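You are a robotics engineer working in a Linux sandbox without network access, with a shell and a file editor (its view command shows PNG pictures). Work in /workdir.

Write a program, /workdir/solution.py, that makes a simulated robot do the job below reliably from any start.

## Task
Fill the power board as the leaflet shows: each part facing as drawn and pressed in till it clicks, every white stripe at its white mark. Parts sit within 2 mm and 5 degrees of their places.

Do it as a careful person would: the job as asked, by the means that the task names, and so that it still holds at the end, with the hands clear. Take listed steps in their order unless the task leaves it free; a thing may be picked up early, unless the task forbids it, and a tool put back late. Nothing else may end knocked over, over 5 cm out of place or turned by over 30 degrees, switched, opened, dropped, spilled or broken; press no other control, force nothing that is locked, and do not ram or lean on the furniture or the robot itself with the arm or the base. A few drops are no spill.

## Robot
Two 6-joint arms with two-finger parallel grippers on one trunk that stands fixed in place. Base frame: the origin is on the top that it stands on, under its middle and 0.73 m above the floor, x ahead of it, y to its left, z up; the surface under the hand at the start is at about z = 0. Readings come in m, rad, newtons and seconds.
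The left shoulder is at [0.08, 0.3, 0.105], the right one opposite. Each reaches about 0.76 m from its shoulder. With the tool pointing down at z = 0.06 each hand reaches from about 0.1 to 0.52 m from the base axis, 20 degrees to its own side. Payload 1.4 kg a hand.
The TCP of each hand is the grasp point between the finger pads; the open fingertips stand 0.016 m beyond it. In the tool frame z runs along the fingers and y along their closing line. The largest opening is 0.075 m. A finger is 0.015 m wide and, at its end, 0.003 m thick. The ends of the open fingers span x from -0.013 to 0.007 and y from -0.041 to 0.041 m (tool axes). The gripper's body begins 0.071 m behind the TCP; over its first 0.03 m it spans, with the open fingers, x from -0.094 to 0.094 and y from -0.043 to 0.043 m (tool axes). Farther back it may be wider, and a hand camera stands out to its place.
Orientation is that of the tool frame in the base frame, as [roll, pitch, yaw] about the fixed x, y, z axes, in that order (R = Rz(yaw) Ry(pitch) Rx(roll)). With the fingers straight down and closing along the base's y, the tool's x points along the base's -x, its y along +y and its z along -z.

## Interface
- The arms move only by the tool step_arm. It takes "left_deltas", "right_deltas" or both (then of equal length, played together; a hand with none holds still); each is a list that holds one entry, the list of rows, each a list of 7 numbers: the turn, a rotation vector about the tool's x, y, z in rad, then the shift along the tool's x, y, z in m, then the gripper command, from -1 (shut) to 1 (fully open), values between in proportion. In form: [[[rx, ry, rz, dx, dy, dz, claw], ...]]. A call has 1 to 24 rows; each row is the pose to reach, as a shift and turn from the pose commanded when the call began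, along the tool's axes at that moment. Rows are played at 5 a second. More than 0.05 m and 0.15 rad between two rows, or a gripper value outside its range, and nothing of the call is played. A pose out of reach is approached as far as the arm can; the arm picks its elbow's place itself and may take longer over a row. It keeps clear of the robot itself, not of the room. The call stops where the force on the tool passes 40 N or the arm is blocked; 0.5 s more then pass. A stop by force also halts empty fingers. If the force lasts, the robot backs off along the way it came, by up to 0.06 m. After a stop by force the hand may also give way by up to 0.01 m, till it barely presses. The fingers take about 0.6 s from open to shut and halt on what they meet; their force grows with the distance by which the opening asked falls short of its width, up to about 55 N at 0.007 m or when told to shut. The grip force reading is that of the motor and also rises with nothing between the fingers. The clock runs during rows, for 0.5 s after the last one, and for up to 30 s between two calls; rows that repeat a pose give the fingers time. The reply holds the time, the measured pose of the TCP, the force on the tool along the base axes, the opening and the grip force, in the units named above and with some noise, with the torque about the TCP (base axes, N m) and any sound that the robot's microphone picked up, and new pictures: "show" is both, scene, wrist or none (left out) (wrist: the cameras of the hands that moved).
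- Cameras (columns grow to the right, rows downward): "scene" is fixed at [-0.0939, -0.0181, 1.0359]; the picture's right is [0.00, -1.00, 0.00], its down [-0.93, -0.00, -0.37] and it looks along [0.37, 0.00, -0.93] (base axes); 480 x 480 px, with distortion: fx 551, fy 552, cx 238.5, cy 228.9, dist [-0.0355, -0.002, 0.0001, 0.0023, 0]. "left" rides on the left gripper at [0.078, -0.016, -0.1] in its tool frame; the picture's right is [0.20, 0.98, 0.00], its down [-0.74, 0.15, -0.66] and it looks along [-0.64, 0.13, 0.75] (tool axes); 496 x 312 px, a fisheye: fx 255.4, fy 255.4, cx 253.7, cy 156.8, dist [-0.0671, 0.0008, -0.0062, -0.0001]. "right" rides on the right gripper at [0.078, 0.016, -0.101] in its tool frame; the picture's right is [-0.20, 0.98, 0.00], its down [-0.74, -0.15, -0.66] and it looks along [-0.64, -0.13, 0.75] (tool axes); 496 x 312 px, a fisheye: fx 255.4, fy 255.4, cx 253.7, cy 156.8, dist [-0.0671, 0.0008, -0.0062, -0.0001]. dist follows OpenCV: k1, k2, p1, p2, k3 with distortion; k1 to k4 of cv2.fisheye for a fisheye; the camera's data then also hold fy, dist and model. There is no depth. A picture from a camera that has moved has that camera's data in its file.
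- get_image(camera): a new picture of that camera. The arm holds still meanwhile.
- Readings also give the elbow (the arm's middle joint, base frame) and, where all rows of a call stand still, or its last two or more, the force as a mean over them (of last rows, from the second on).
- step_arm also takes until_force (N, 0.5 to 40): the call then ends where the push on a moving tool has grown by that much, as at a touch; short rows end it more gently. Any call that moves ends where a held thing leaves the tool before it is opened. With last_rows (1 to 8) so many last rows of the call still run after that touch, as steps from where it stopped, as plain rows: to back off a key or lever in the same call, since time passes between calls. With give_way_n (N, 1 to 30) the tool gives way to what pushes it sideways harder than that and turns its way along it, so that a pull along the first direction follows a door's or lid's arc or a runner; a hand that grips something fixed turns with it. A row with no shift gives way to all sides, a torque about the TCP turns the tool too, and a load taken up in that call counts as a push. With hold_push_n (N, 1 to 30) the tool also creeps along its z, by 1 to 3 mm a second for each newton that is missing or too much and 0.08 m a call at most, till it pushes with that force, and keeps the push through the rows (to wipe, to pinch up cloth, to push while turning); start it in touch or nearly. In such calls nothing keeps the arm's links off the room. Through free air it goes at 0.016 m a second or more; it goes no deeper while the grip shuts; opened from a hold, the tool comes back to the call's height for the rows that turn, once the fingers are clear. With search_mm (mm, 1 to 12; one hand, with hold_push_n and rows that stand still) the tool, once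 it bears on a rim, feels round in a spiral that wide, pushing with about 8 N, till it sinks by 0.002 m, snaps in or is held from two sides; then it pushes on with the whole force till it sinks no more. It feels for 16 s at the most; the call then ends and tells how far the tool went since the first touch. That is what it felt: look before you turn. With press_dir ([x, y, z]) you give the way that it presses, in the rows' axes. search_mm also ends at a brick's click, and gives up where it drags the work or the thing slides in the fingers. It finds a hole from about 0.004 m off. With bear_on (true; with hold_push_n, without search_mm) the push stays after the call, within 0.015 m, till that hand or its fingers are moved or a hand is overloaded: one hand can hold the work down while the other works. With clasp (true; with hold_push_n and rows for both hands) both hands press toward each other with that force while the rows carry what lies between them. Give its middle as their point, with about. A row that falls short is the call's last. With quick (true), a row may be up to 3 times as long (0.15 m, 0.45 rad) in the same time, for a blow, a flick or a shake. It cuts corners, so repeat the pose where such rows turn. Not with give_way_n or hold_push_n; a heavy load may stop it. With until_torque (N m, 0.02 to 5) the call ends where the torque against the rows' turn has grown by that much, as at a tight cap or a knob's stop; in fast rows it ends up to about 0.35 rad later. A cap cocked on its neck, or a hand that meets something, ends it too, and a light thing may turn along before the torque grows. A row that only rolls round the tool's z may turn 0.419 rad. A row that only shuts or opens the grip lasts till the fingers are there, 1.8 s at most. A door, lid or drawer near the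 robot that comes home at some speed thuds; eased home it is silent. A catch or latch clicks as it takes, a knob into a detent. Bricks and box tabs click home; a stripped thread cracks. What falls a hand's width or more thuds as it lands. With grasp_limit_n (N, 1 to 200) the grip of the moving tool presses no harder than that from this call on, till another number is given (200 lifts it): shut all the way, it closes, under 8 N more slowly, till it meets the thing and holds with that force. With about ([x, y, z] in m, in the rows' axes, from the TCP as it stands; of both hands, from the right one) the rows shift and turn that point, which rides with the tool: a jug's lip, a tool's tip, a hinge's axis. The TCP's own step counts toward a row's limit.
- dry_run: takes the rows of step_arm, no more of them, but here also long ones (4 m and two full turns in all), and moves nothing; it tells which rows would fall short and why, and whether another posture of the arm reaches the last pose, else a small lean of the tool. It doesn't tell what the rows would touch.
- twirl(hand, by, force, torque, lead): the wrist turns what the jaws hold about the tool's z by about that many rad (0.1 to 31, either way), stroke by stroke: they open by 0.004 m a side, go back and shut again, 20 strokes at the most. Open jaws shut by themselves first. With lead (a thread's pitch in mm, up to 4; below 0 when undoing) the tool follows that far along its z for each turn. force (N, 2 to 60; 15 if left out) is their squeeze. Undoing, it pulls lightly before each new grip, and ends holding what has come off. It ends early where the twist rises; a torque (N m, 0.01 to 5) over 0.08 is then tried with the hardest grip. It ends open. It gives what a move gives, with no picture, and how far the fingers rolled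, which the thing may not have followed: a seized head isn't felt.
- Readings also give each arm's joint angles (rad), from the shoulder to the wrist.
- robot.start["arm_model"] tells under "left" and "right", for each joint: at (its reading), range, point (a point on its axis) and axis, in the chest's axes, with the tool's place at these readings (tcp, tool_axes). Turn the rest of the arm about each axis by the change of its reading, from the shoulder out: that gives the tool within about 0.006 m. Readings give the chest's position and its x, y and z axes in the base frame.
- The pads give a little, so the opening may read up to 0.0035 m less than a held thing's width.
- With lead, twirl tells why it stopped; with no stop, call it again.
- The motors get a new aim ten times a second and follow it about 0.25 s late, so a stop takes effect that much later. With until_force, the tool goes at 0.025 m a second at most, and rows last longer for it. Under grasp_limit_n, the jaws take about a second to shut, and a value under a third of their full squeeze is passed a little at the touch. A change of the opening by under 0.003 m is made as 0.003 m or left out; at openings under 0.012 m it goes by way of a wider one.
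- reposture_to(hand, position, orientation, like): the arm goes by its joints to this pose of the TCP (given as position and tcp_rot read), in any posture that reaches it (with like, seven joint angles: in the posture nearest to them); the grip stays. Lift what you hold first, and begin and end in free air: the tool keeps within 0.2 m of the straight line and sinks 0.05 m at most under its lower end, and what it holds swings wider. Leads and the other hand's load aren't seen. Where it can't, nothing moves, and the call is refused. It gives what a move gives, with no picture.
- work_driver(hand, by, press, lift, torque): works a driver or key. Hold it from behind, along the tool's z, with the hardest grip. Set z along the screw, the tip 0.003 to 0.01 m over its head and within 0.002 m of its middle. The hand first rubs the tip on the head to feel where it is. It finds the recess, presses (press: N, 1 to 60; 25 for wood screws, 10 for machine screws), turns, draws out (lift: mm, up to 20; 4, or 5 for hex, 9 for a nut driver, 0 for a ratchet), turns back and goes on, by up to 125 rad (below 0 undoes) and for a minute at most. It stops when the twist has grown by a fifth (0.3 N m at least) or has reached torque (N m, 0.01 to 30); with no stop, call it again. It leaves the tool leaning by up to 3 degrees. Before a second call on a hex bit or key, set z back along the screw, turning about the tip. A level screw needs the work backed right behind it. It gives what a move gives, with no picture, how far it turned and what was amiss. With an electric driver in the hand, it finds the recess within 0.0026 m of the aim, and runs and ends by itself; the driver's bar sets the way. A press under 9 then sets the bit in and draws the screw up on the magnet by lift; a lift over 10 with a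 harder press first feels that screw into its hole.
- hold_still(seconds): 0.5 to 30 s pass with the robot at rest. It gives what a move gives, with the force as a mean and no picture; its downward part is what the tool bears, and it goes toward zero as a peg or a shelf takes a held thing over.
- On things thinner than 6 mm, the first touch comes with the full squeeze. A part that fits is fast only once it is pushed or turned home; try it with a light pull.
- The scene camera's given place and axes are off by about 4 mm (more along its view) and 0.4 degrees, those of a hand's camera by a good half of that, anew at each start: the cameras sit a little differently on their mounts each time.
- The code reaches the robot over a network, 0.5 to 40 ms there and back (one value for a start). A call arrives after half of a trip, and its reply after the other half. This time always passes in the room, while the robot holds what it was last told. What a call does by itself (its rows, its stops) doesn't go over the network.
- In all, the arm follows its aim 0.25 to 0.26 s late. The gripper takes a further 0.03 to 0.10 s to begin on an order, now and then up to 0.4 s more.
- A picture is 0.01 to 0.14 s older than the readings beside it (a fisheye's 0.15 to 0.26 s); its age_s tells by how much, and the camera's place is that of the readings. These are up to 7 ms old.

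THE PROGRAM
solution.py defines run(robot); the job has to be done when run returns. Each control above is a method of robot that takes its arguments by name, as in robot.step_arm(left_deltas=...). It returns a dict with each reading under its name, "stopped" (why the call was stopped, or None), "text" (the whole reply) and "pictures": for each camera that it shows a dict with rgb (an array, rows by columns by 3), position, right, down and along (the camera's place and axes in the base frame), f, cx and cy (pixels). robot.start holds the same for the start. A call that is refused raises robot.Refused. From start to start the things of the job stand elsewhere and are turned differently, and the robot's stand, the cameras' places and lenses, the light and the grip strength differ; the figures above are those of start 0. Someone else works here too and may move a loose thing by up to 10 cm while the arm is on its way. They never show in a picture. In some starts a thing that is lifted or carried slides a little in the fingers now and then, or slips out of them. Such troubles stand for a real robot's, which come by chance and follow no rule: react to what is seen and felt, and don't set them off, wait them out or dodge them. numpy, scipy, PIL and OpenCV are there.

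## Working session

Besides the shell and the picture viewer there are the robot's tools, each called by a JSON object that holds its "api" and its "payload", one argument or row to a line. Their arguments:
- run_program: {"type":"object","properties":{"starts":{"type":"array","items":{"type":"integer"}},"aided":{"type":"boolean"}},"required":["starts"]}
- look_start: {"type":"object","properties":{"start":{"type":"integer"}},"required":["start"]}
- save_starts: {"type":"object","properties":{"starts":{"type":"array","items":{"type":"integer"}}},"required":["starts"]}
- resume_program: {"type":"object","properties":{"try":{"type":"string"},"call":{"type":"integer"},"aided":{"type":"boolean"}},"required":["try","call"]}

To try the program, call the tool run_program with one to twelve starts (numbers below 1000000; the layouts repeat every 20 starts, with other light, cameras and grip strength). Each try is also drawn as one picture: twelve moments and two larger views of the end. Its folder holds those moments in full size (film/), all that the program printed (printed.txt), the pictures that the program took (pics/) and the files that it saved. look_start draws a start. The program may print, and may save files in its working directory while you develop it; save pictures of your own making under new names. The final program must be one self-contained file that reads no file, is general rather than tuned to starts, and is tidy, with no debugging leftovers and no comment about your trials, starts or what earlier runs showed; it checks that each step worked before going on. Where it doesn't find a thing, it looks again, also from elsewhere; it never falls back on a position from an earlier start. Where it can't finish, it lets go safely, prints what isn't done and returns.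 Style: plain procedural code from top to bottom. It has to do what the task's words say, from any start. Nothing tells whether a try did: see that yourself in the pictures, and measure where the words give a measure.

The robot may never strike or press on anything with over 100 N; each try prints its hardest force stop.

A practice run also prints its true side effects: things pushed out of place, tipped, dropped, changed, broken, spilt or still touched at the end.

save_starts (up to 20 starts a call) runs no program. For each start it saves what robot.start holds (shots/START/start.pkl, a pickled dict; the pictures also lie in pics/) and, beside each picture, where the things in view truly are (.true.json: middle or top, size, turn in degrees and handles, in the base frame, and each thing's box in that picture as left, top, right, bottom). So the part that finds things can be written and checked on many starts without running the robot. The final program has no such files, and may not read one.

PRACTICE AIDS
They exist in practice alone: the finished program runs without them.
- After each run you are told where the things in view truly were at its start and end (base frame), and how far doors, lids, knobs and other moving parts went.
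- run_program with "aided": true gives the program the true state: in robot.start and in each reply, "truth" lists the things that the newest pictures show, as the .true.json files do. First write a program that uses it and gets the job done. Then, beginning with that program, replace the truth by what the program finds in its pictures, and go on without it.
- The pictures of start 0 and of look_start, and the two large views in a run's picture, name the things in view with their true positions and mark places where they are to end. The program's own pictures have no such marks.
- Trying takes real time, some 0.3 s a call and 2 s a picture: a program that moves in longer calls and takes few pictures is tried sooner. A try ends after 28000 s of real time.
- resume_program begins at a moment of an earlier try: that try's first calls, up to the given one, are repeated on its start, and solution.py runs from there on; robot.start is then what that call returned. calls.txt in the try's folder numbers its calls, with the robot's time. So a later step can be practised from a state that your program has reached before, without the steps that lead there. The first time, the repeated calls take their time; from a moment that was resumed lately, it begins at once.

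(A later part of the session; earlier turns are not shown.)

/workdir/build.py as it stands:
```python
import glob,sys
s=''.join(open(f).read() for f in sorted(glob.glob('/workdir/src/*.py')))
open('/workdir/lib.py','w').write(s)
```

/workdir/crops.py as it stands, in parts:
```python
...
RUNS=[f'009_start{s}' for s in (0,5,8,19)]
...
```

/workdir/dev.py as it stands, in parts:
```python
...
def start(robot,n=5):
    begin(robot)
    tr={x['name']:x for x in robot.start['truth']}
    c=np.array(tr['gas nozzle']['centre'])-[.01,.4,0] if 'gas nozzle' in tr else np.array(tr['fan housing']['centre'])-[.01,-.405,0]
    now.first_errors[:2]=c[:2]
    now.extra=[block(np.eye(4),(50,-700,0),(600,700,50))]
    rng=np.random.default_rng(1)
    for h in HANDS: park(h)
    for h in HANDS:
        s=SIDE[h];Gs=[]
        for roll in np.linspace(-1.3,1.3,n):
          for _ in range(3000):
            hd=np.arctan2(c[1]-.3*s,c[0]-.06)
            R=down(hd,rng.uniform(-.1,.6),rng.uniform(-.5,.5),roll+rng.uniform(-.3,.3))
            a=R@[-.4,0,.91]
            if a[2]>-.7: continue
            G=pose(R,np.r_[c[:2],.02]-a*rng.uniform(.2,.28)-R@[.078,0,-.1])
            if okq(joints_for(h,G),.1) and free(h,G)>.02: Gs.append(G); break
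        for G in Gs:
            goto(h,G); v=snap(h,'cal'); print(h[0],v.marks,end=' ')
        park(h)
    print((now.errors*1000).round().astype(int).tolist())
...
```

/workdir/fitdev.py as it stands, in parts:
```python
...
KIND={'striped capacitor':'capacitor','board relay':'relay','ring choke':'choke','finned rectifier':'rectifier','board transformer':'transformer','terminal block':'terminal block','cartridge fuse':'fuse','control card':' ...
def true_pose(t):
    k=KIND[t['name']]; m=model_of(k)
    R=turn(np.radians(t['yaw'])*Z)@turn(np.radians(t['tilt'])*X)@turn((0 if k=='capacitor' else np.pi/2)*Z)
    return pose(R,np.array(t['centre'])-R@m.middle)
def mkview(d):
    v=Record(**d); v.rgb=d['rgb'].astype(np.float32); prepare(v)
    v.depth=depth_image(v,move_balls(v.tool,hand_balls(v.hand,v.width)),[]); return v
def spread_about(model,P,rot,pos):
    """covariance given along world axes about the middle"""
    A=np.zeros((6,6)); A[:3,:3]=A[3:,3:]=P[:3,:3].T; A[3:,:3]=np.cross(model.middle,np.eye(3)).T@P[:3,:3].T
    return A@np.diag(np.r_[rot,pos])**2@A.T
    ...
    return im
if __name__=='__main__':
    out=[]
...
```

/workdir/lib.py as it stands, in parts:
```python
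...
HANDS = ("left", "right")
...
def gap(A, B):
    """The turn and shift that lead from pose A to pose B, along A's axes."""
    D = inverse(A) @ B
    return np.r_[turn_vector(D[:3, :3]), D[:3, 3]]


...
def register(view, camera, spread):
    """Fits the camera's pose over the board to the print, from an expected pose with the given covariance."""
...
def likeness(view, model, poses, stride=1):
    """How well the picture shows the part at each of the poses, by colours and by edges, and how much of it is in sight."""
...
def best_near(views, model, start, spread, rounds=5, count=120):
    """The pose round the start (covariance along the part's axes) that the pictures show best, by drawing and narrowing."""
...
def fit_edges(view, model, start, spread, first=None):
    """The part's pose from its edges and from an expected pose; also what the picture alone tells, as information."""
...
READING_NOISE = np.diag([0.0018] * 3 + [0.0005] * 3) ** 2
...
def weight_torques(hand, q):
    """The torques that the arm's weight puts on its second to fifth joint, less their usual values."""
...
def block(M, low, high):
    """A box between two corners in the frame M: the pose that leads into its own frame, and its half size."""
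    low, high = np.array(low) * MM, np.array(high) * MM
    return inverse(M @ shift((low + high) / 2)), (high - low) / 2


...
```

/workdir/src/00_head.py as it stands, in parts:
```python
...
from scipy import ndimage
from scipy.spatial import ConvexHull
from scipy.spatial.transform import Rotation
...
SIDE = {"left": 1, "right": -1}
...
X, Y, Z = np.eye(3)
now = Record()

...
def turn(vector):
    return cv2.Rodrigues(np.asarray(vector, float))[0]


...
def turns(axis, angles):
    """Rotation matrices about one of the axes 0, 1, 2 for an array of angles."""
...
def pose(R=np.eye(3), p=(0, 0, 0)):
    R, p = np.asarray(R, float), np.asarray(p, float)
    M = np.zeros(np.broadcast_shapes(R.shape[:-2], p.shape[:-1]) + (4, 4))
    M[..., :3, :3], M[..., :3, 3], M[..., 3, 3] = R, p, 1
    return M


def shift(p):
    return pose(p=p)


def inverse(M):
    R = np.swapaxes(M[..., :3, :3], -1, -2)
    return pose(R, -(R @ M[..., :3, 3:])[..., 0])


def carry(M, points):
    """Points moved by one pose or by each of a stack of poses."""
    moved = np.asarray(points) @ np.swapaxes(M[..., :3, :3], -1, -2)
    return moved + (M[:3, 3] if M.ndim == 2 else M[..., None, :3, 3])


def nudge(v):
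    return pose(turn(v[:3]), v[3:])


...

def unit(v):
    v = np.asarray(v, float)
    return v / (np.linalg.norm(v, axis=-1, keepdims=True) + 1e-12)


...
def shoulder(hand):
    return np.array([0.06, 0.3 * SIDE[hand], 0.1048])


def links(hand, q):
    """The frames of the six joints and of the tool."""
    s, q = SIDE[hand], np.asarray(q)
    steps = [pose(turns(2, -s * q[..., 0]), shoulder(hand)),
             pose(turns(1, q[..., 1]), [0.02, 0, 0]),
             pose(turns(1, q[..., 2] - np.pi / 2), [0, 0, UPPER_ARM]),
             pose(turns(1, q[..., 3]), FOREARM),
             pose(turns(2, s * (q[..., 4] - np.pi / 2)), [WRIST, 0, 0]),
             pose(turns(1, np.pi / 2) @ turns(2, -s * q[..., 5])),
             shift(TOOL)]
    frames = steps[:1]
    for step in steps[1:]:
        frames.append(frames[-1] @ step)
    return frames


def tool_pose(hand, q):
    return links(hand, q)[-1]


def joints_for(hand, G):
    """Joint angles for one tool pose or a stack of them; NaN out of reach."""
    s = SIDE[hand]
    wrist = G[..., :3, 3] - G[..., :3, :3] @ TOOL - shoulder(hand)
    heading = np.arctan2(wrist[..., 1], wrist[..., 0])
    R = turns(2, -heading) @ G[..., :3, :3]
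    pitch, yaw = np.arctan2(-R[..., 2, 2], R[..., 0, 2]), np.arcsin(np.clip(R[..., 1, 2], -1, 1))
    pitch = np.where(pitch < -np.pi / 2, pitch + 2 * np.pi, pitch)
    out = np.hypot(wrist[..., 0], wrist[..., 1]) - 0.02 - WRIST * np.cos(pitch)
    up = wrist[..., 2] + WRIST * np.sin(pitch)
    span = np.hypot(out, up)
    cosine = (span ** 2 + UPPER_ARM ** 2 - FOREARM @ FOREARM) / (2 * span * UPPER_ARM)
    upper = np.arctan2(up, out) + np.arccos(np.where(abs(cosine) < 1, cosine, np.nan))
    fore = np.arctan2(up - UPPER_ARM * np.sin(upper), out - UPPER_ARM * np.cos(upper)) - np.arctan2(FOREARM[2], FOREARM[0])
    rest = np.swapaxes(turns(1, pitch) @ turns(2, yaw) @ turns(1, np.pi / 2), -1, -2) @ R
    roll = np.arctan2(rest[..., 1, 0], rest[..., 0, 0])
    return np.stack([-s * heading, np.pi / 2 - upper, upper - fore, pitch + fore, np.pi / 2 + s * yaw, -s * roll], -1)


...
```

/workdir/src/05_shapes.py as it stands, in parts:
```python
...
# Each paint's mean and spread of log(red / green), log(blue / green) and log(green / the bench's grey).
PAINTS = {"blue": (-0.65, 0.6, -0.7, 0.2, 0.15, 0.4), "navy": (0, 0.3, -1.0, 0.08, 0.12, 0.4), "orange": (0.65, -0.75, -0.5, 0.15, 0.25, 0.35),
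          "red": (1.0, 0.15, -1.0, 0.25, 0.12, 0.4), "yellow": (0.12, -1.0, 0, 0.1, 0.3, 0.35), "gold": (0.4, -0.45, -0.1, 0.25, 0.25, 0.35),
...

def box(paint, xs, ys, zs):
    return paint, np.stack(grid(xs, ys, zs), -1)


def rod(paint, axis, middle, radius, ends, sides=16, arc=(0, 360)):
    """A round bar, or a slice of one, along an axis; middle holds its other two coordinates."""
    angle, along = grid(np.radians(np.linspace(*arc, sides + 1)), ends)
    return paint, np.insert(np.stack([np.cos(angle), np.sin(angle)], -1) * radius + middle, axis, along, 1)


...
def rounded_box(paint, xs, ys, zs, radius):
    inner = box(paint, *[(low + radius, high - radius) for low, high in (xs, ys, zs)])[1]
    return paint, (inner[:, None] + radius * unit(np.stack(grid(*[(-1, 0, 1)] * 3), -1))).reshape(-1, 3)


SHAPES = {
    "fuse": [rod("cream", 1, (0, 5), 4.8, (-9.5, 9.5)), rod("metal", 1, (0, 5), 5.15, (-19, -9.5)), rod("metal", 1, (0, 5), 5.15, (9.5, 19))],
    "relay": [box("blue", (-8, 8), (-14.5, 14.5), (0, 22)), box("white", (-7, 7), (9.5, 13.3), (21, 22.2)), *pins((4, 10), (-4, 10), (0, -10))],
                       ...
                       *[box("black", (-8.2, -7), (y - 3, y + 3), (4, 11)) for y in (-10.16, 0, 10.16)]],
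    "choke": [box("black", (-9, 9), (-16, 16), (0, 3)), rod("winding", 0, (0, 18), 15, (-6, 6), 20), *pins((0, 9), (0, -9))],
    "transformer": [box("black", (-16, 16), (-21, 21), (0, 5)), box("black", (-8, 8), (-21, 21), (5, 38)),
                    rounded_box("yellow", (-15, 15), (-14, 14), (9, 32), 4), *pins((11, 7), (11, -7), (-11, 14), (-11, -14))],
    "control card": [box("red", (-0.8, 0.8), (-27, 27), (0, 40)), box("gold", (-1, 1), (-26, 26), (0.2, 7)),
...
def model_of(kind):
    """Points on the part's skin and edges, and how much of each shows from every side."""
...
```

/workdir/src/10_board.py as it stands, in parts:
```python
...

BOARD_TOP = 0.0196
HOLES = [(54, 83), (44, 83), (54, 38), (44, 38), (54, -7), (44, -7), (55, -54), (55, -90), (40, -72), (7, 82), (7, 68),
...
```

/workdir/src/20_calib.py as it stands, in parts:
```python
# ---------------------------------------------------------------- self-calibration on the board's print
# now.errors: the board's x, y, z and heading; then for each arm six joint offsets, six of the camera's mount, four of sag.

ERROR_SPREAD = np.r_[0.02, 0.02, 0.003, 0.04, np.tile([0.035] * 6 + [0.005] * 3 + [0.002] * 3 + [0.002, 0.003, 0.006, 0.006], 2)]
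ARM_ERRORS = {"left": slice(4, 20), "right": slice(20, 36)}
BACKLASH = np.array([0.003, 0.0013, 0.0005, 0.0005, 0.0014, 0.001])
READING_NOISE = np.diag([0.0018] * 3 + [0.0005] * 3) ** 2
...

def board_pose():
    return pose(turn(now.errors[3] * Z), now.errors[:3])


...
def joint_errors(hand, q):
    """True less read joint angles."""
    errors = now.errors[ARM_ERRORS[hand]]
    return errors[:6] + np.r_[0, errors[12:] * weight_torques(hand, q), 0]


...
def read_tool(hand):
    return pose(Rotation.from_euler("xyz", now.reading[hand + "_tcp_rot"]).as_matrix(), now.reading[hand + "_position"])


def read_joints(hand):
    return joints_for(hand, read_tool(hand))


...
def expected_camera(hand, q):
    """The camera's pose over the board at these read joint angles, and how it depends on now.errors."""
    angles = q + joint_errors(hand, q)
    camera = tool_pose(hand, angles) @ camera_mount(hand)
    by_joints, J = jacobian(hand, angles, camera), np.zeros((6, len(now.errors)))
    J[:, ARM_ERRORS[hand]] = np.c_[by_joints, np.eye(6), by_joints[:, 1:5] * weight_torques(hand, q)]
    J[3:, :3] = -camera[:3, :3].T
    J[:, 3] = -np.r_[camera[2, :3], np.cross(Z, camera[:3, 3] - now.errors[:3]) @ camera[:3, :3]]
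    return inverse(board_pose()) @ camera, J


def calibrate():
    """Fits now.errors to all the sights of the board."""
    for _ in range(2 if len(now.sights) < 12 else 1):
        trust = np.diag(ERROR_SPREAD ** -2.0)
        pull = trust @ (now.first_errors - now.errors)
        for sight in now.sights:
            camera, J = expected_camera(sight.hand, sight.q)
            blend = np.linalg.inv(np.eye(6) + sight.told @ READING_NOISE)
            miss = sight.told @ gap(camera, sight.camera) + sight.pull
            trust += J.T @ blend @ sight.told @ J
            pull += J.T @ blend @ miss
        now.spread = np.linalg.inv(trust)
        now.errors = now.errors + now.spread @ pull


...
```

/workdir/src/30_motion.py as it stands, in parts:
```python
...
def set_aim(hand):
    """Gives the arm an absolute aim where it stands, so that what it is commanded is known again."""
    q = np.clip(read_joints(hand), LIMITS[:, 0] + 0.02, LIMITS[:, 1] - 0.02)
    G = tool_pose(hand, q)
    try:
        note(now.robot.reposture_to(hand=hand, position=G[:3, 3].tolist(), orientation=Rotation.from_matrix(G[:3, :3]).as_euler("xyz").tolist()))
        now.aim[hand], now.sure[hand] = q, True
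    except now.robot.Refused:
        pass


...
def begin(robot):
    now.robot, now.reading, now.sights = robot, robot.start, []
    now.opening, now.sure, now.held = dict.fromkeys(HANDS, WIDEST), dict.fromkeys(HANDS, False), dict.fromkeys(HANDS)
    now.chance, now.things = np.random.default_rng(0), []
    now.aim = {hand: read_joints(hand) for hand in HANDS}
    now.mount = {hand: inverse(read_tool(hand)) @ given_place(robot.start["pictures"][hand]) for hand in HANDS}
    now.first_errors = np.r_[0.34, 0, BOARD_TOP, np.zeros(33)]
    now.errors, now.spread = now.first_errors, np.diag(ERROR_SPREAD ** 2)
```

```bash
cd /workdir; python - <<'E'
s=open('src/05_shapes.py').read()
a=s.index('PAINTS = '); b=s.index('def box(')
s=s[:a]+'''PAINTS = {"blue": (-0.44, 0.5, -0.65, 0.17, 0.13, 0.3), "navy": (-0.03, 0.19, -1.05, 0.05, 0.08, 0.4), "orange": (0.64, -0.66, -0.55, 0.12, 0.22, 0.28),
          "red": (0.95, 0.06, -1.1, 0.3, 0.08, 0.35), "yellow": (0.17, -0.92, -0.2, 0.05, 0.25, 0.3), "gold": (0.36, -0.4, -0.3, 0.15, 0.18, 0.28),
          "winding": (0.15, -0.35, -0.85, 0.32, 0.15, 0.4), "black": (0, 0.03, -1.3, 0.04, 0.06, 0.4), "white": (-0.01, 0.02, 0, 0.04, 0.06, 0.3),
          "cream": (0.03, -0.045, 0.12, 0.02, 0.025, 0.25), "metal": (-0.015, 0.03, -0.3, 0.03, 0.04, 0.42)}


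'''+s[b:]
s=s.replace('rod("winding", 0, (0, 18), 15, (-6, 6), 20)','rod("winding", 0, (0, 18.3), 14.6, (-6, 6), 20), rod("black", 0, (0, 18.3), 5, (-6.1, 6.1), 8)')
s=s.replace('''rounded_box("yellow", (-15, 15), (-14, 14), (9, 32), 4),''','''rounded_box("yellow", (-15, 15), (-14.5, 14.5), (9, 32), 4), box("white", (-16.2, -12), (-4, 4), (0.5, 5.2)),
                   ''')
s=s.replace('(-9.5, 9.5))','(-10, 10))').replace('(-19, -9.5)','(-19, -10)').replace('(9.5, 19)','(10, 19)')
open('src/05_shapes.py','w').write(s)
E
python build.py
cat > obs.py <<'E'
from fitdev import *
out={}
for r in RUNS:
    D=pickle.load(open(f'runs/{r}/log.pkl','rb')); O=[]
    for d in D['log']:
        v=mkview(d); v.grey=v.rgb[...,:2].mean(-1); v.free=np.float32(v.depth>.5)
        if d['marks']>=8:
            c=inverse(d['board'])@d['camera']
            c2,told,pull,n=register(v,c,np.diag([.004]*3+[.001]*3)**2)
            if n>=12: O.append(dict(what='board',hand=v.hand,q=v.q,C=c2,told=told,pull=pull,n=n,tag=d['tag']))
        if isinstance(d['tag'],tuple):
            t=D['truth'][d['tag'][0]]; kind=KIND.get(t['name'])
            if kind not in ('relay','terminal block','transformer','control card','choke') or (r=='009_start5' and kind=='choke'): continue
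            m=model_of(kind); P0=true_pose(t); S=spread_about(m,P0,[.03,.03,.05],[.012,.012,.005])
            P=best_near([v],m,P0,S,7,200); P,H=fit_edges(v,m,P,S*4); s=likeness(v,m,P[None])[0][0]
            if s>.7: O.append(dict(what=kind,hand=v.hand,q=v.q,M=inverse(v.camera)@P,told=H,P0=P0,s=s))
    out[r]=dict(O=O,mount=D['mount'],errors=D['errors']); print(r,len(O),sum(o['what']=='board' for o in O))
pickle.dump(out,open('obs.pkl','wb'))
E
python obs.py
cat > ba.py <<'E'
from fitdev import *
from scipy.optimize import least_squares
A=pickle.load(open('obs.pkl','rb'))
def sq(H,N):
    H=np.linalg.solve(np.eye(6)+H@N,H); w,V=np.linalg.eigh((H+H.T)/2); return (V*np.sqrt(w.clip(0))).T
def cam(h,q,e,mount):
    a=q+e['off']+np.r_[0,e['sag']*weight_torques(h,q),0]+e['scale']*(q-[0,.3,1.5,1,1.57,0])
    return shift(shoulder(h))@nudge(e['base'])@shift(-shoulder(h))@tool_pose(h,a)@mount@nudge(e['mount'])
def solve(r,pri,use=lambda o:True,show=False):
    O=A[r]['O']; keys=list(pri); sig=np.r_[.02,.02,.003,.04,np.tile(np.concatenate([pri[k] for k in keys]),2)]
    x0=np.r_[A[r]['errors'][:2],.0196,0,np.zeros(len(sig)-4)]
    W=[sq(o['told'],READING_NOISE) if o['what']=='board' else sq(o['told'],np.diag([.008]*3+[.0008]*3)**2) for o in O]
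    def un(z):
        x=x0+z*sig; E={}; i=4
        for h in HANDS:
            E[h]={}
            for k in keys: E[h][k]=x[i:i+len(pri[k])]; i+=len(pri[k])
        return x,E
    def res(z,al=False):
        x,E=un(z); B=pose(turn(x[3]*Z),x[:3]); R=[]
        for o,w in zip(O,W):
            if not(al or use(o)): continue
            C=cam(o['hand'],o['q'],E[o['hand']],A[r]['mount'][o['hand']])
            R.append(w@(gap(inverse(B)@C,o['C']) if o['what']=='board' else gap(o['P0'],C@o['M'])))
        return R if al else np.r_[np.concatenate(R),z]
    f=least_squares(res,np.zeros(len(sig)),loss='soft_l1',f_scale=2,max_nfev=8)
    R=np.array(res(f.x,True)); b=np.array([o['what']=='board' for o in O]); x,E=un(f.x)
    sd=np.sqrt(np.diag(np.linalg.inv(f.jac.T@f.jac)))*sig
    print(r[4:],'cost',round(f.cost),'board',np.median(np.linalg.norm(R[b],axis=1)).round(1),'parts',np.median(np.linalg.norm(R[~b],axis=1)).round(1),'B',(x[:4]*1000).round(1),'sd',(sd[:4]*1000).round(1))
    if show:
        for h in HANDS: print('    ',h[0],*[k+str((v*1000).round().astype(int).tolist()).replace(' ','') for k,v in E[h].items() if max(pri[k])>1e-5])
base=dict(off=[.035]*6,mount=[.005]*3+[.002]*3,sag=[.002,.003,.006,.006],scale=[1e-7]*6,base=[1e-7]*6)
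if __name__=='__main__':
    print('board only'); [solve(r,base,lambda o:o['what']=='board',True) for r in RUNS]
    print('all'); [solve(r,base,show=True) for r in RUNS]
    print('all+scale+base'); [solve(r,dict(base,scale=[.02]*6,base=[.01]*3+[.005]*3),show=True) for r in RUNS]
E
python ba.py
```

```text
009_start0 41 22
009_start5 32 19
009_start8 42 20
009_start19 42 21
board only
start0 cost 120 board 3.4 parts 11.1 B [342.7   5.7  20.6  20.6] sd [0.6 0.9 0.9 2.2]
     l off[-25,8,7,57,1,-22] mount[-1,1,0,1,1,0] sag[0,1,5,2]
     r off[8,0,23,-10,-12,11] mount[-4,0,1,0,1,1] sag[0,0,1,1]
start5 cost 229 board 6.0 parts 20.6 B [369.2  -1.3  20.7  -6. ] sd [1.1 1.5 1.4 3.9]
     l off[-1,12,-17,-53,0,-20] mount[1,-1,1,-1,-1,-1] sag[1,0,1,0]
     r off[-39,12,-16,-16,-8,62] mount[0,0,1,1,0,0] sag[0,0,0,0]
start8 cost 157 board 4.6 parts 7.8 B [344.4   1.2  19.5   0.9] sd [0.9 1.2 1.3 2.9]
     l off[8,13,5,12,18,-64] mount[1,1,2,0,0,2] sag[0,0,-1,0]
     r off[17,8,2,19,50,-4] mount[0,-1,0,0,0,0] sag[0,0,0,0]
start19 cost 112 board 2.9 parts 10.6 B [358.3 102.4  21.6  10. ] sd [0.8 1.2 0.9 3.6]
     l off[-26,-8,8,-26,-39,-11] mount[-2,-2,-1,-1,3,-2] sag[0,-1,7,5]
     r off[17,22,-36,-9,41,-18] mount[-4,-1,-1,-1,0,1] sag[2,0,3,0]
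all
start0 cost 494 board 4.8 parts 5.8 B [346.    2.9  20.7  17.3] sd [0.4 0.4 0.4 1.3]
     l off[-25,22,-13,60,0,-22] mount[0,1,0,1,1,0] sag[0,1,2,0]
     r off[-6,-2,19,-9,-13,5] mount[-2,0,0,0,0,1] sag[-1,0,0,0]
start5 cost 502 board 5.8 parts 8.0 B [354.1   0.6  21.4 -15.8] sd [0.5 0.5 0.5 1.6]
     l off[15,-29,38,-67,0,-14] mount[1,0,4,-3,0,-5] sag[3,-1,2,8]
     r off[-6,-14,28,-30,1,98] mount[-2,0,-2,4,3,-3] sag[1,-5,-3,4]
start8 cost 296 board 3.1 parts 4.7 B [347.5  -1.4  21.    1.6] sd [0.3 0.3 0.3 1.2]
     l off[5,18,-21,30,16,-65] mount[1,3,5,-1,-2,5] sag[-2,1,4,3]
     r off[4,15,-10,25,48,-14] mount[0,0,0,0,-1,-2] sag[1,6,8,-4]
start19 cost 403 board 4.0 parts 5.7 B [353.  100.   21.8  -0.1] sd [0.3 0.3 0.4 1.3]
     l off[-15,-20,22,-28,-39,-9] mount[-2,-1,0,0,2,-2] sag[1,0,4,3]
     r off[24,-2,9,-28,40,-2] mount[-3,-1,0,-1,2,0] sag[1,0,2,1]
all+scale+base
start0 cost 162 board 1.5 parts 2.7 B [349.3   0.7  21.2   1.1] sd [0.3 0.3 0.4 1.7]
     l off[-5,5,3,67,-11,-17] mount[-3,2,0,2,1,0] sag[0,2,8,2] scale[4,8,0,-1,-3,0] base[7,-12,0,15,2,-3]
     r off[-7,1,25,-7,-19,20] mount[-9,1,3,-1,0,1] sag[-1,-2,8,3] scale[5,6,-5,1,4,0] base[-6,-10,-1,4,-1,1]
start5 cost 109 board 1.7 parts 2.6 B [349.5   0.6  21.   -3.5] sd [0.4 0.5 0.5 1.8]
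     l off[-3,8,-9,-52,-13,-14] mount[2,1,4,-3,-1,-4] sag[0,0,2,0] scale[1,2,-5,-6,-5,0] base[7,-14,0,-15,0,-2]
     r off[-6,3,2,-13,-13,92] mount[0,2,2,2,1,-3] sag[0,-1,1,1] scale[-2,6,1,-10,-12,0] base[-7,-17,0,-4,-2,-1]
start8 cost 177 board 2.6 parts 3.3 B [349.7  -0.1  20.8   2.4] sd [0.3 0.4 0.3 1.6]
     l off[5,0,7,23,12,-65] mount[0,2,3,0,0,3] sag[0,0,1,0] scale[-5,-2,-5,-5,-3,3] base[5,-5,0,6,-3,-2]
     r off[12,9,-1,24,40,-11] mount[0,-1,-1,-1,0,-2] sag[0,1,3,0] scale[-7,-1,-3,-9,-2,1] base[-5,-7,1,4,1,0]
start19 cost 252 board 2.9 parts 4.3 B [350.9  99.1  21.2   0.6] sd [0.4 0.4 0.4 1.6]
     l off[-14,-10,6,-22,-44,-7] mount[-2,-1,0,0,1,0] sag[0,0,1,0] scale[0,4,1,-8,-6,0] base[4,-5,1,-4,1,0]
     r off[12,-1,1,-22,37,-8] mount[-1,-1,0,-1,1,0] sag[0,0,1,0] scale[5,4,-2,-5,-2,0] base[-4,-5,1,-4,1,-1]
```

```bash
cd /workdir; cat > ba2.py <<'E'
from fitdev import *
from ba import sq,A
def chain(h,q,e):
    s=SIDE[h]
    a=q+e['off']+np.r_[0,e['sag']*weight_torques(h,q),0]+e['scale']*(q-[0,.3,1.5,1,1.57,0])+e['sin']*np.sin(q)+e['cos']*np.cos(q)
    F=links(h,a); steps=[F[0]]+[inverse(u)@v for u,v in zip(F,F[1:])]
    G=shift(shoulder(h))@nudge(e['base'])@shift(-shoulder(h))
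    for i,st in enumerate(steps):
        G=G@st
        if i<5: G=G@nudge(e['L%d'%(i+1)])
    return G
def solve(r,h,pri,show=False):
    O=[o for o in A[r]['O'] if o['hand']==h]; keys=list(pri); sig=np.concatenate([pri[k] for k in keys]); act=np.flatnonzero(sig)
    tr={x['name']:x for x in pickle.load(open(f'runs/{r}/log.pkl','rb'))['truth']} if r not in TR else TR[r]; TR[r]=tr
    B=shift([.35,tr['fan housing']['centre'][1]+.405,.021])
    W=[sq(o['told'],READING_NOISE) if o['what']=='board' else sq(o['told'],np.diag([.008]*3+[.0008]*3)**2) for o in O]
    def un(z):
        x=np.zeros(len(sig)); x[act]=z*sig[act]; E={}; i=0
        for k in keys: E[k]=x[i:i+len(pri[k])]; i+=len(pri[k])
        return E
    def res(z):
        E=un(z); R=[]
        for o,w in zip(O,W):
            C=chain(h,o['q'],E)@A[r]['mount'][h]@nudge(E['mount'])
            R.append(w@(gap(inverse(B)@C,o['C']) if o['what']=='board' else gap(o['P0'],C@o['M'])))
        return np.r_[np.concatenate(R),z]
    z=np.zeros(len(act)); r0=res(z); J=np.array([(res(z+1e-3*d)-r0)/1e-3 for d in np.eye(len(z))]).T
    for it in range(8):
        r0=res(z); n=np.linalg.norm(r0[:-len(z)].reshape(-1,6),axis=1); w=np.r_[np.repeat(1/(1+(n/(30 if it<2 else 4))**2),6),np.ones(len(z))]
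        if it==2: J=np.array([(res(z+1e-3*d)-r0)/1e-3 for d in np.eye(len(z))]).T
        z=z-np.linalg.solve(J.T*w@J,J.T*w@r0)
    cost=(8*np.log(1+(n/4)**2)).sum()+z@z/2+.5*np.linalg.slogdet(J.T*w@J)[1]
    if show: print('    ',r[9:],h[0],np.median(n).round(1),*[k+str((v*1000).round().astype(int).tolist()).replace(' ','') for k,v in un(z).items() if max(pri[k])>0])
    return cost
TR={}
z6=[0]*6
base=dict(off=[.035]*6,mount=[.005]*3+[.002]*3,sag=[.002,.003,.006,.006],scale=z6,sin=z6,cos=z6,base=z6,**{'L%d'%i:z6 for i in range(1,6)})
def test(name,show=False,**k):
    c=[solve(r,h,dict(base,**k),show) for r in RUNS for h in HANDS]; print(name,round(sum(c)),np.round(c),flush=True)
T=[0]*3+[.01]*3; R=[.015]*3+[0]*3
if __name__=='__main__':
    test('plain'); test('base T',base=T); test('base R',base=R); test('base RT',base=[.015]*3+[.01]*3)
    test('mount',mount=[.05]*3+[.01]*3); test('scale',scale=[.02]*6); test('sincos',sin=[.02]*6,cos=[.02]*6)
    for i in range(1,6): test('L%d'%i,**{'L%d'%i:[.015]*3+[.01]*3})
E
time python ba2.py
```

```text
plain 1708 [324. 144. 373. 103. 254. 113. 238. 159.]
base T 1171 [164. 136. 184.  99. 171.  98. 200. 120.]
base R 1570 [325. 129. 351.  77. 246. 105. 212. 124.]
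base RT 904 [124. 111. 123.  72. 156.  82. 147.  88.]
mount 1761 [333. 152. 374. 107. 259. 123. 246. 167.]
scale 1603 [312. 140. 326. 105. 220. 111. 235. 153.]
sincos 1624 [318. 143. 328. 107. 224. 112. 239. 153.]
L1 1417 [246. 146. 263.  98. 234. 107. 190. 132.]
L2 1563 [277. 148. 303. 105. 243. 117. 231. 138.]
L3 1521 [275. 148. 297. 103. 241. 111. 209. 137.]
L4 1539 [283. 136. 300. 100. 244. 111. 228. 137.]
L5 1659 [325. 145. 350. 100. 248. 119. 228. 144.]
real	0m59.462s
user	0m59.499s
sys	0m0.148s
```

```bash
cd /workdir; python - <<'E'
from ba2 import *
RT=[.015]*3+[.01]*3
test('base RT',True,base=RT)
for i in range(1,6): test('+L%d'%i,base=RT,**{'L%d'%i:[.007]*3+[.003]*3})
test('+scale',base=RT,scale=[.007]*6); test('-sag',base=RT,sag=[0]*4); test('+mount',base=RT,mount=[.015]*3+[.004]*3)
E
```

```text
     0 l 1.7 off[-2,9,-1,67,-11,-17] mount[-2,2,1,2,1,0] sag[0,1,8,8] base[7,-13,0,15,2,-3]
     0 r 2.4 off[-6,4,13,0,-19,19] mount[-8,1,3,-1,0,1] sag[0,-1,5,0] base[-6,-9,-1,3,-2,0]
     5 l 2.1 off[-5,14,-10,-54,-13,-14] mount[3,1,4,-3,-1,-4] sag[1,1,5,10] base[5,-17,1,-17,-1,-1]
     5 r 1.6 off[-8,3,9,-20,-13,91] mount[-1,2,2,2,2,-5] sag[0,-3,5,7] base[-6,-17,-1,-3,-2,-2]
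     8 l 2.1 off[3,-3,7,30,9,-68] mount[1,2,4,0,0,4] sag[1,-1,6,8] base[2,-10,0,8,-4,-3]
     8 r 1.8 off[8,10,9,18,36,-6] mount[-1,-1,-1,-1,0,-3] sag[1,3,5,3] base[-5,-13,1,7,2,1]
     19 l 2.4 off[-12,15,8,-29,-49,-5] mount[-3,0,1,0,2,-1] sag[1,0,6,10] base[1,-26,2,-5,3,0]
     19 r 1.9 off[8,8,5,-30,28,-12] mount[-5,-1,0,-1,2,-1] sag[1,-2,7,4] base[-5,-16,2,-7,3,-1]
base RT 904 [124. 111. 123.  72. 156.  82. 147.  88.]
+L1 922 [128. 114. 126.  73. 157.  84. 151.  89.]
+L2 932 [128. 114. 127.  75. 159.  85. 153.  91.]
+L3 932 [128. 115. 128.  75. 159.  85. 151.  91.]
+L4 932 [130. 114. 128.  74. 159.  85. 152.  89.]
+L5 930 [130. 114. 127.  72. 160.  85. 153.  89.]
+scale 933 [130. 113. 127.  74. 159.  86. 152.  91.]
-sag 954 [142. 109. 134.  72. 163.  86. 159.  89.]
+mount 924 [128. 114. 124.  72. 159.  85. 151.  91.]
```

```bash
cd /workdir; python - <<'E'
s=open('src/00_head.py').read()
s=s.replace('now = Record()','now = Record(base={hand: np.eye(4) for hand in HANDS})')
s=s.replace('steps = [pose(turns(2, -s * q[..., 0]), shoulder(hand)),','steps = [now.base[hand] @ pose(turns(2, -s * q[..., 0]), shoulder(hand)),')
s=s.replace('''    s = SIDE[hand]
    wrist = G''','''    s, G = SIDE[hand], inverse(now.base[hand]) @ G
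    wrist = G''')
open('src/00_head.py','w').write(s)
s=open('src/10_board.py').read().replace('BOARD_TOP = 0.0196','BOARD_TOP = 0.021'); open('src/10_board.py','w').write(s)
s=open('src/20_calib.py').read()
a=s.index('# now.errors:'); b=s.index('BACKLASH =')
s=s[:a]+'''# now.errors: the board's x, y, z and heading; then for each arm six joint offsets, six errors of the camera's mount,
# four of sag and six of the arm's foot.

ARM_ERRORS = {"left": slice(4, 26), "right": slice(26, 48)}
'''+s[b:]
s=s.replace('''def board_pose():''','''def usual_errors():
    """The mean and the covariance of now.errors before anything is seen."""
    mean = [[0, 0.007, 0.005, 0, 0, 0] + [0] * 6 + [0.0005, 0, 0.006, 0.006] + [0.0045 * SIDE[hand], -0.015, 0, 0, 0, -0.001] for hand in HANDS]
    arm = np.diag([0.008, 0.009, 0.009, 0.04, 0.035, 0.045] + [0.004] * 3 + [0.002] * 3 + [0.001, 0.0015, 0.003, 0.004]
                  + [0.003, 0.005, 0.002, 0.003, 0.003, 0.002])
    arm[19, 3] = 0.009
    root = block_diag(np.diag([0.03, 0.03, 0.0003, 0.03]), arm, arm)
    return np.r_[0.34, 0, BOARD_TOP, 0, np.ravel(mean)], root @ root.T


def set_errors(errors):
    now.errors = errors
    now.base = {hand: shift(shoulder(hand)) @ nudge(errors[ARM_ERRORS[hand]][16:]) @ shift(-shoulder(hand)) for hand in HANDS}


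def board_pose():''')
s=s.replace('errors[12:] * weight','errors[12:16] * weight')
s=s.replace('return joints_for(hand, read_tool(hand))','return joints_for(hand, now.base[hand] @ read_tool(hand))')
s=s.replace('''    J[:, ARM_ERRORS[hand]] = np.c_[by_joints, np.eye(6), by_joints[:, 1:5] * weight_torques(hand, q)]
    J[3:, :3] = -camera[:3, :3].T
    J[:, 3] = -np.r_[camera[2, :3], np.cross(Z, camera[:3, 3] - now.errors[:3]) @ camera[:3, :3]]
''','''    J[:, ARM_ERRORS[hand]] = np.c_[by_joints, np.eye(6), by_joints[:, 1:5] * weight_torques(hand, q), carry_nudge(shift(-shoulder(hand)) @ camera)]
    J[:, :4] = -carry_nudge(shift(-now.errors[:3]) @ camera)[:, [3, 4, 5, 2]]
''')
s=s.replace("trust = np.diag(ERROR_SPREAD ** -2.0)","trust = np.linalg.inv(now.first_spread)").replace("now.errors = now.errors + now.spread @ pull","set_errors(now.errors + now.spread @ pull)")
open('src/20_calib.py','w').write(s)
s=open('src/00_head.py').read()
s=s.replace('''def unit(v):''','''def carry_nudge(M):
    """The matrix that takes a small nudge of a frame into the nudge of a pose M that rides on it."""
    R = M[:3, :3].T
    return np.block([[R, np.zeros((3, 3))], [R @ np.cross(np.eye(3), M[:3, 3]).T, R]])


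def unit(v):''').replace('from scipy.spatial import C','from scipy.linalg import block_diag\nfrom scipy.spatial import C')
open('src/00_head.py','w').write(s)
s=open('src/30_motion.py').read()
a=s.index('    now.first_errors = ')
s=s[:a]+'''    now.first_errors, now.first_spread = usual_errors()
    now.spread = now.first_spread
    set_errors(now.first_errors)
'''
s=s.replace('''    G = tool_pose(hand, q)
    try:''','''    G = inverse(now.base[hand]) @ tool_pose(hand, q)
    try:''')
open('src/30_motion.py','w').write(s)
E
python build.py; cat > t7.py <<'E'
from fitdev import *
A=pickle.load(open('obs.pkl','rb'))
for mode in ('cal','all'):
  for r in RUNS:
    O=A[r]['O']; now.mount=A[r]['mount']; now.first_errors,now.first_spread=usual_errors(); y=.1 if '19' in r else 0; now.first_errors[1]=y+.01; set_errors(now.first_errors)
    now.sights=[Record(hand=o['hand'],q=o['q'],camera=o['C'],told=o['told'],pull=o['pull']*0) for o in O if o['what']=='board' and (mode=='all' or o['tag']=='cal')]
    calibrate(); calibrate(); E=[]
    for o in O:
        if o['what']=='board': continue
        m=model_of(o['what']); C=shift([.35,y,.021])@expected_camera(o['hand'],o['q'])[0]
        ray=unit(C[:3,:3]@carry(o['M'],m.middle)); e=carry(C@o['M'],m.middle)-carry(o['P0'],m.middle); E.append(np.linalg.norm(e-ray*(e@ray))*1000)
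    B=[np.linalg.norm(gap(expected_camera(o['hand'],o['q'])[0]@shift([0,0,.15]),o['C']@shift([0,0,.15]))[3:])*1000 for o in O if o['what']=='board' and o['n']>25]
    print(mode,r,(now.errors[:4]*1000).round(1),'parts across ray',np.percentile(E,[50,90]).round(1),'board',np.percentile(B,[50,90]).round(1))
E
python t7.py
```

```text
cal 009_start0 [348.6   0.2  21.   -1. ] parts across ray [1.3 2.4] board [0.5 1.4]
cal 009_start5 [352.8   2.3  21.    2.9] parts across ray [1.4 2.8] board [0.4 1.1]
cal 009_start8 [349.2  -0.4  21.    0.2] parts across ray [1.5 2.6] board [0.4 1.4]
cal 009_start19 [351.8  95.2  21.   -6.4] parts across ray [1.5 3.2] board [0.4 0.7]
all 009_start0 [349.5   0.5  21.    1.2] parts across ray [1.2 1.8] board [0.4 0.7]
all 009_start5 [353.7   1.9  21.    0.5] parts across ray [1.6 2.8] board [0.4 1. ]
all 009_start8 [350.2  -0.3  21.   -1.3] parts across ray [1.2 1.8] board [0.5 0.8]
all 009_start19 [350.7  95.7  21.   -5.3] parts across ray [0.8 2.6] board [0.6 0.9]
```

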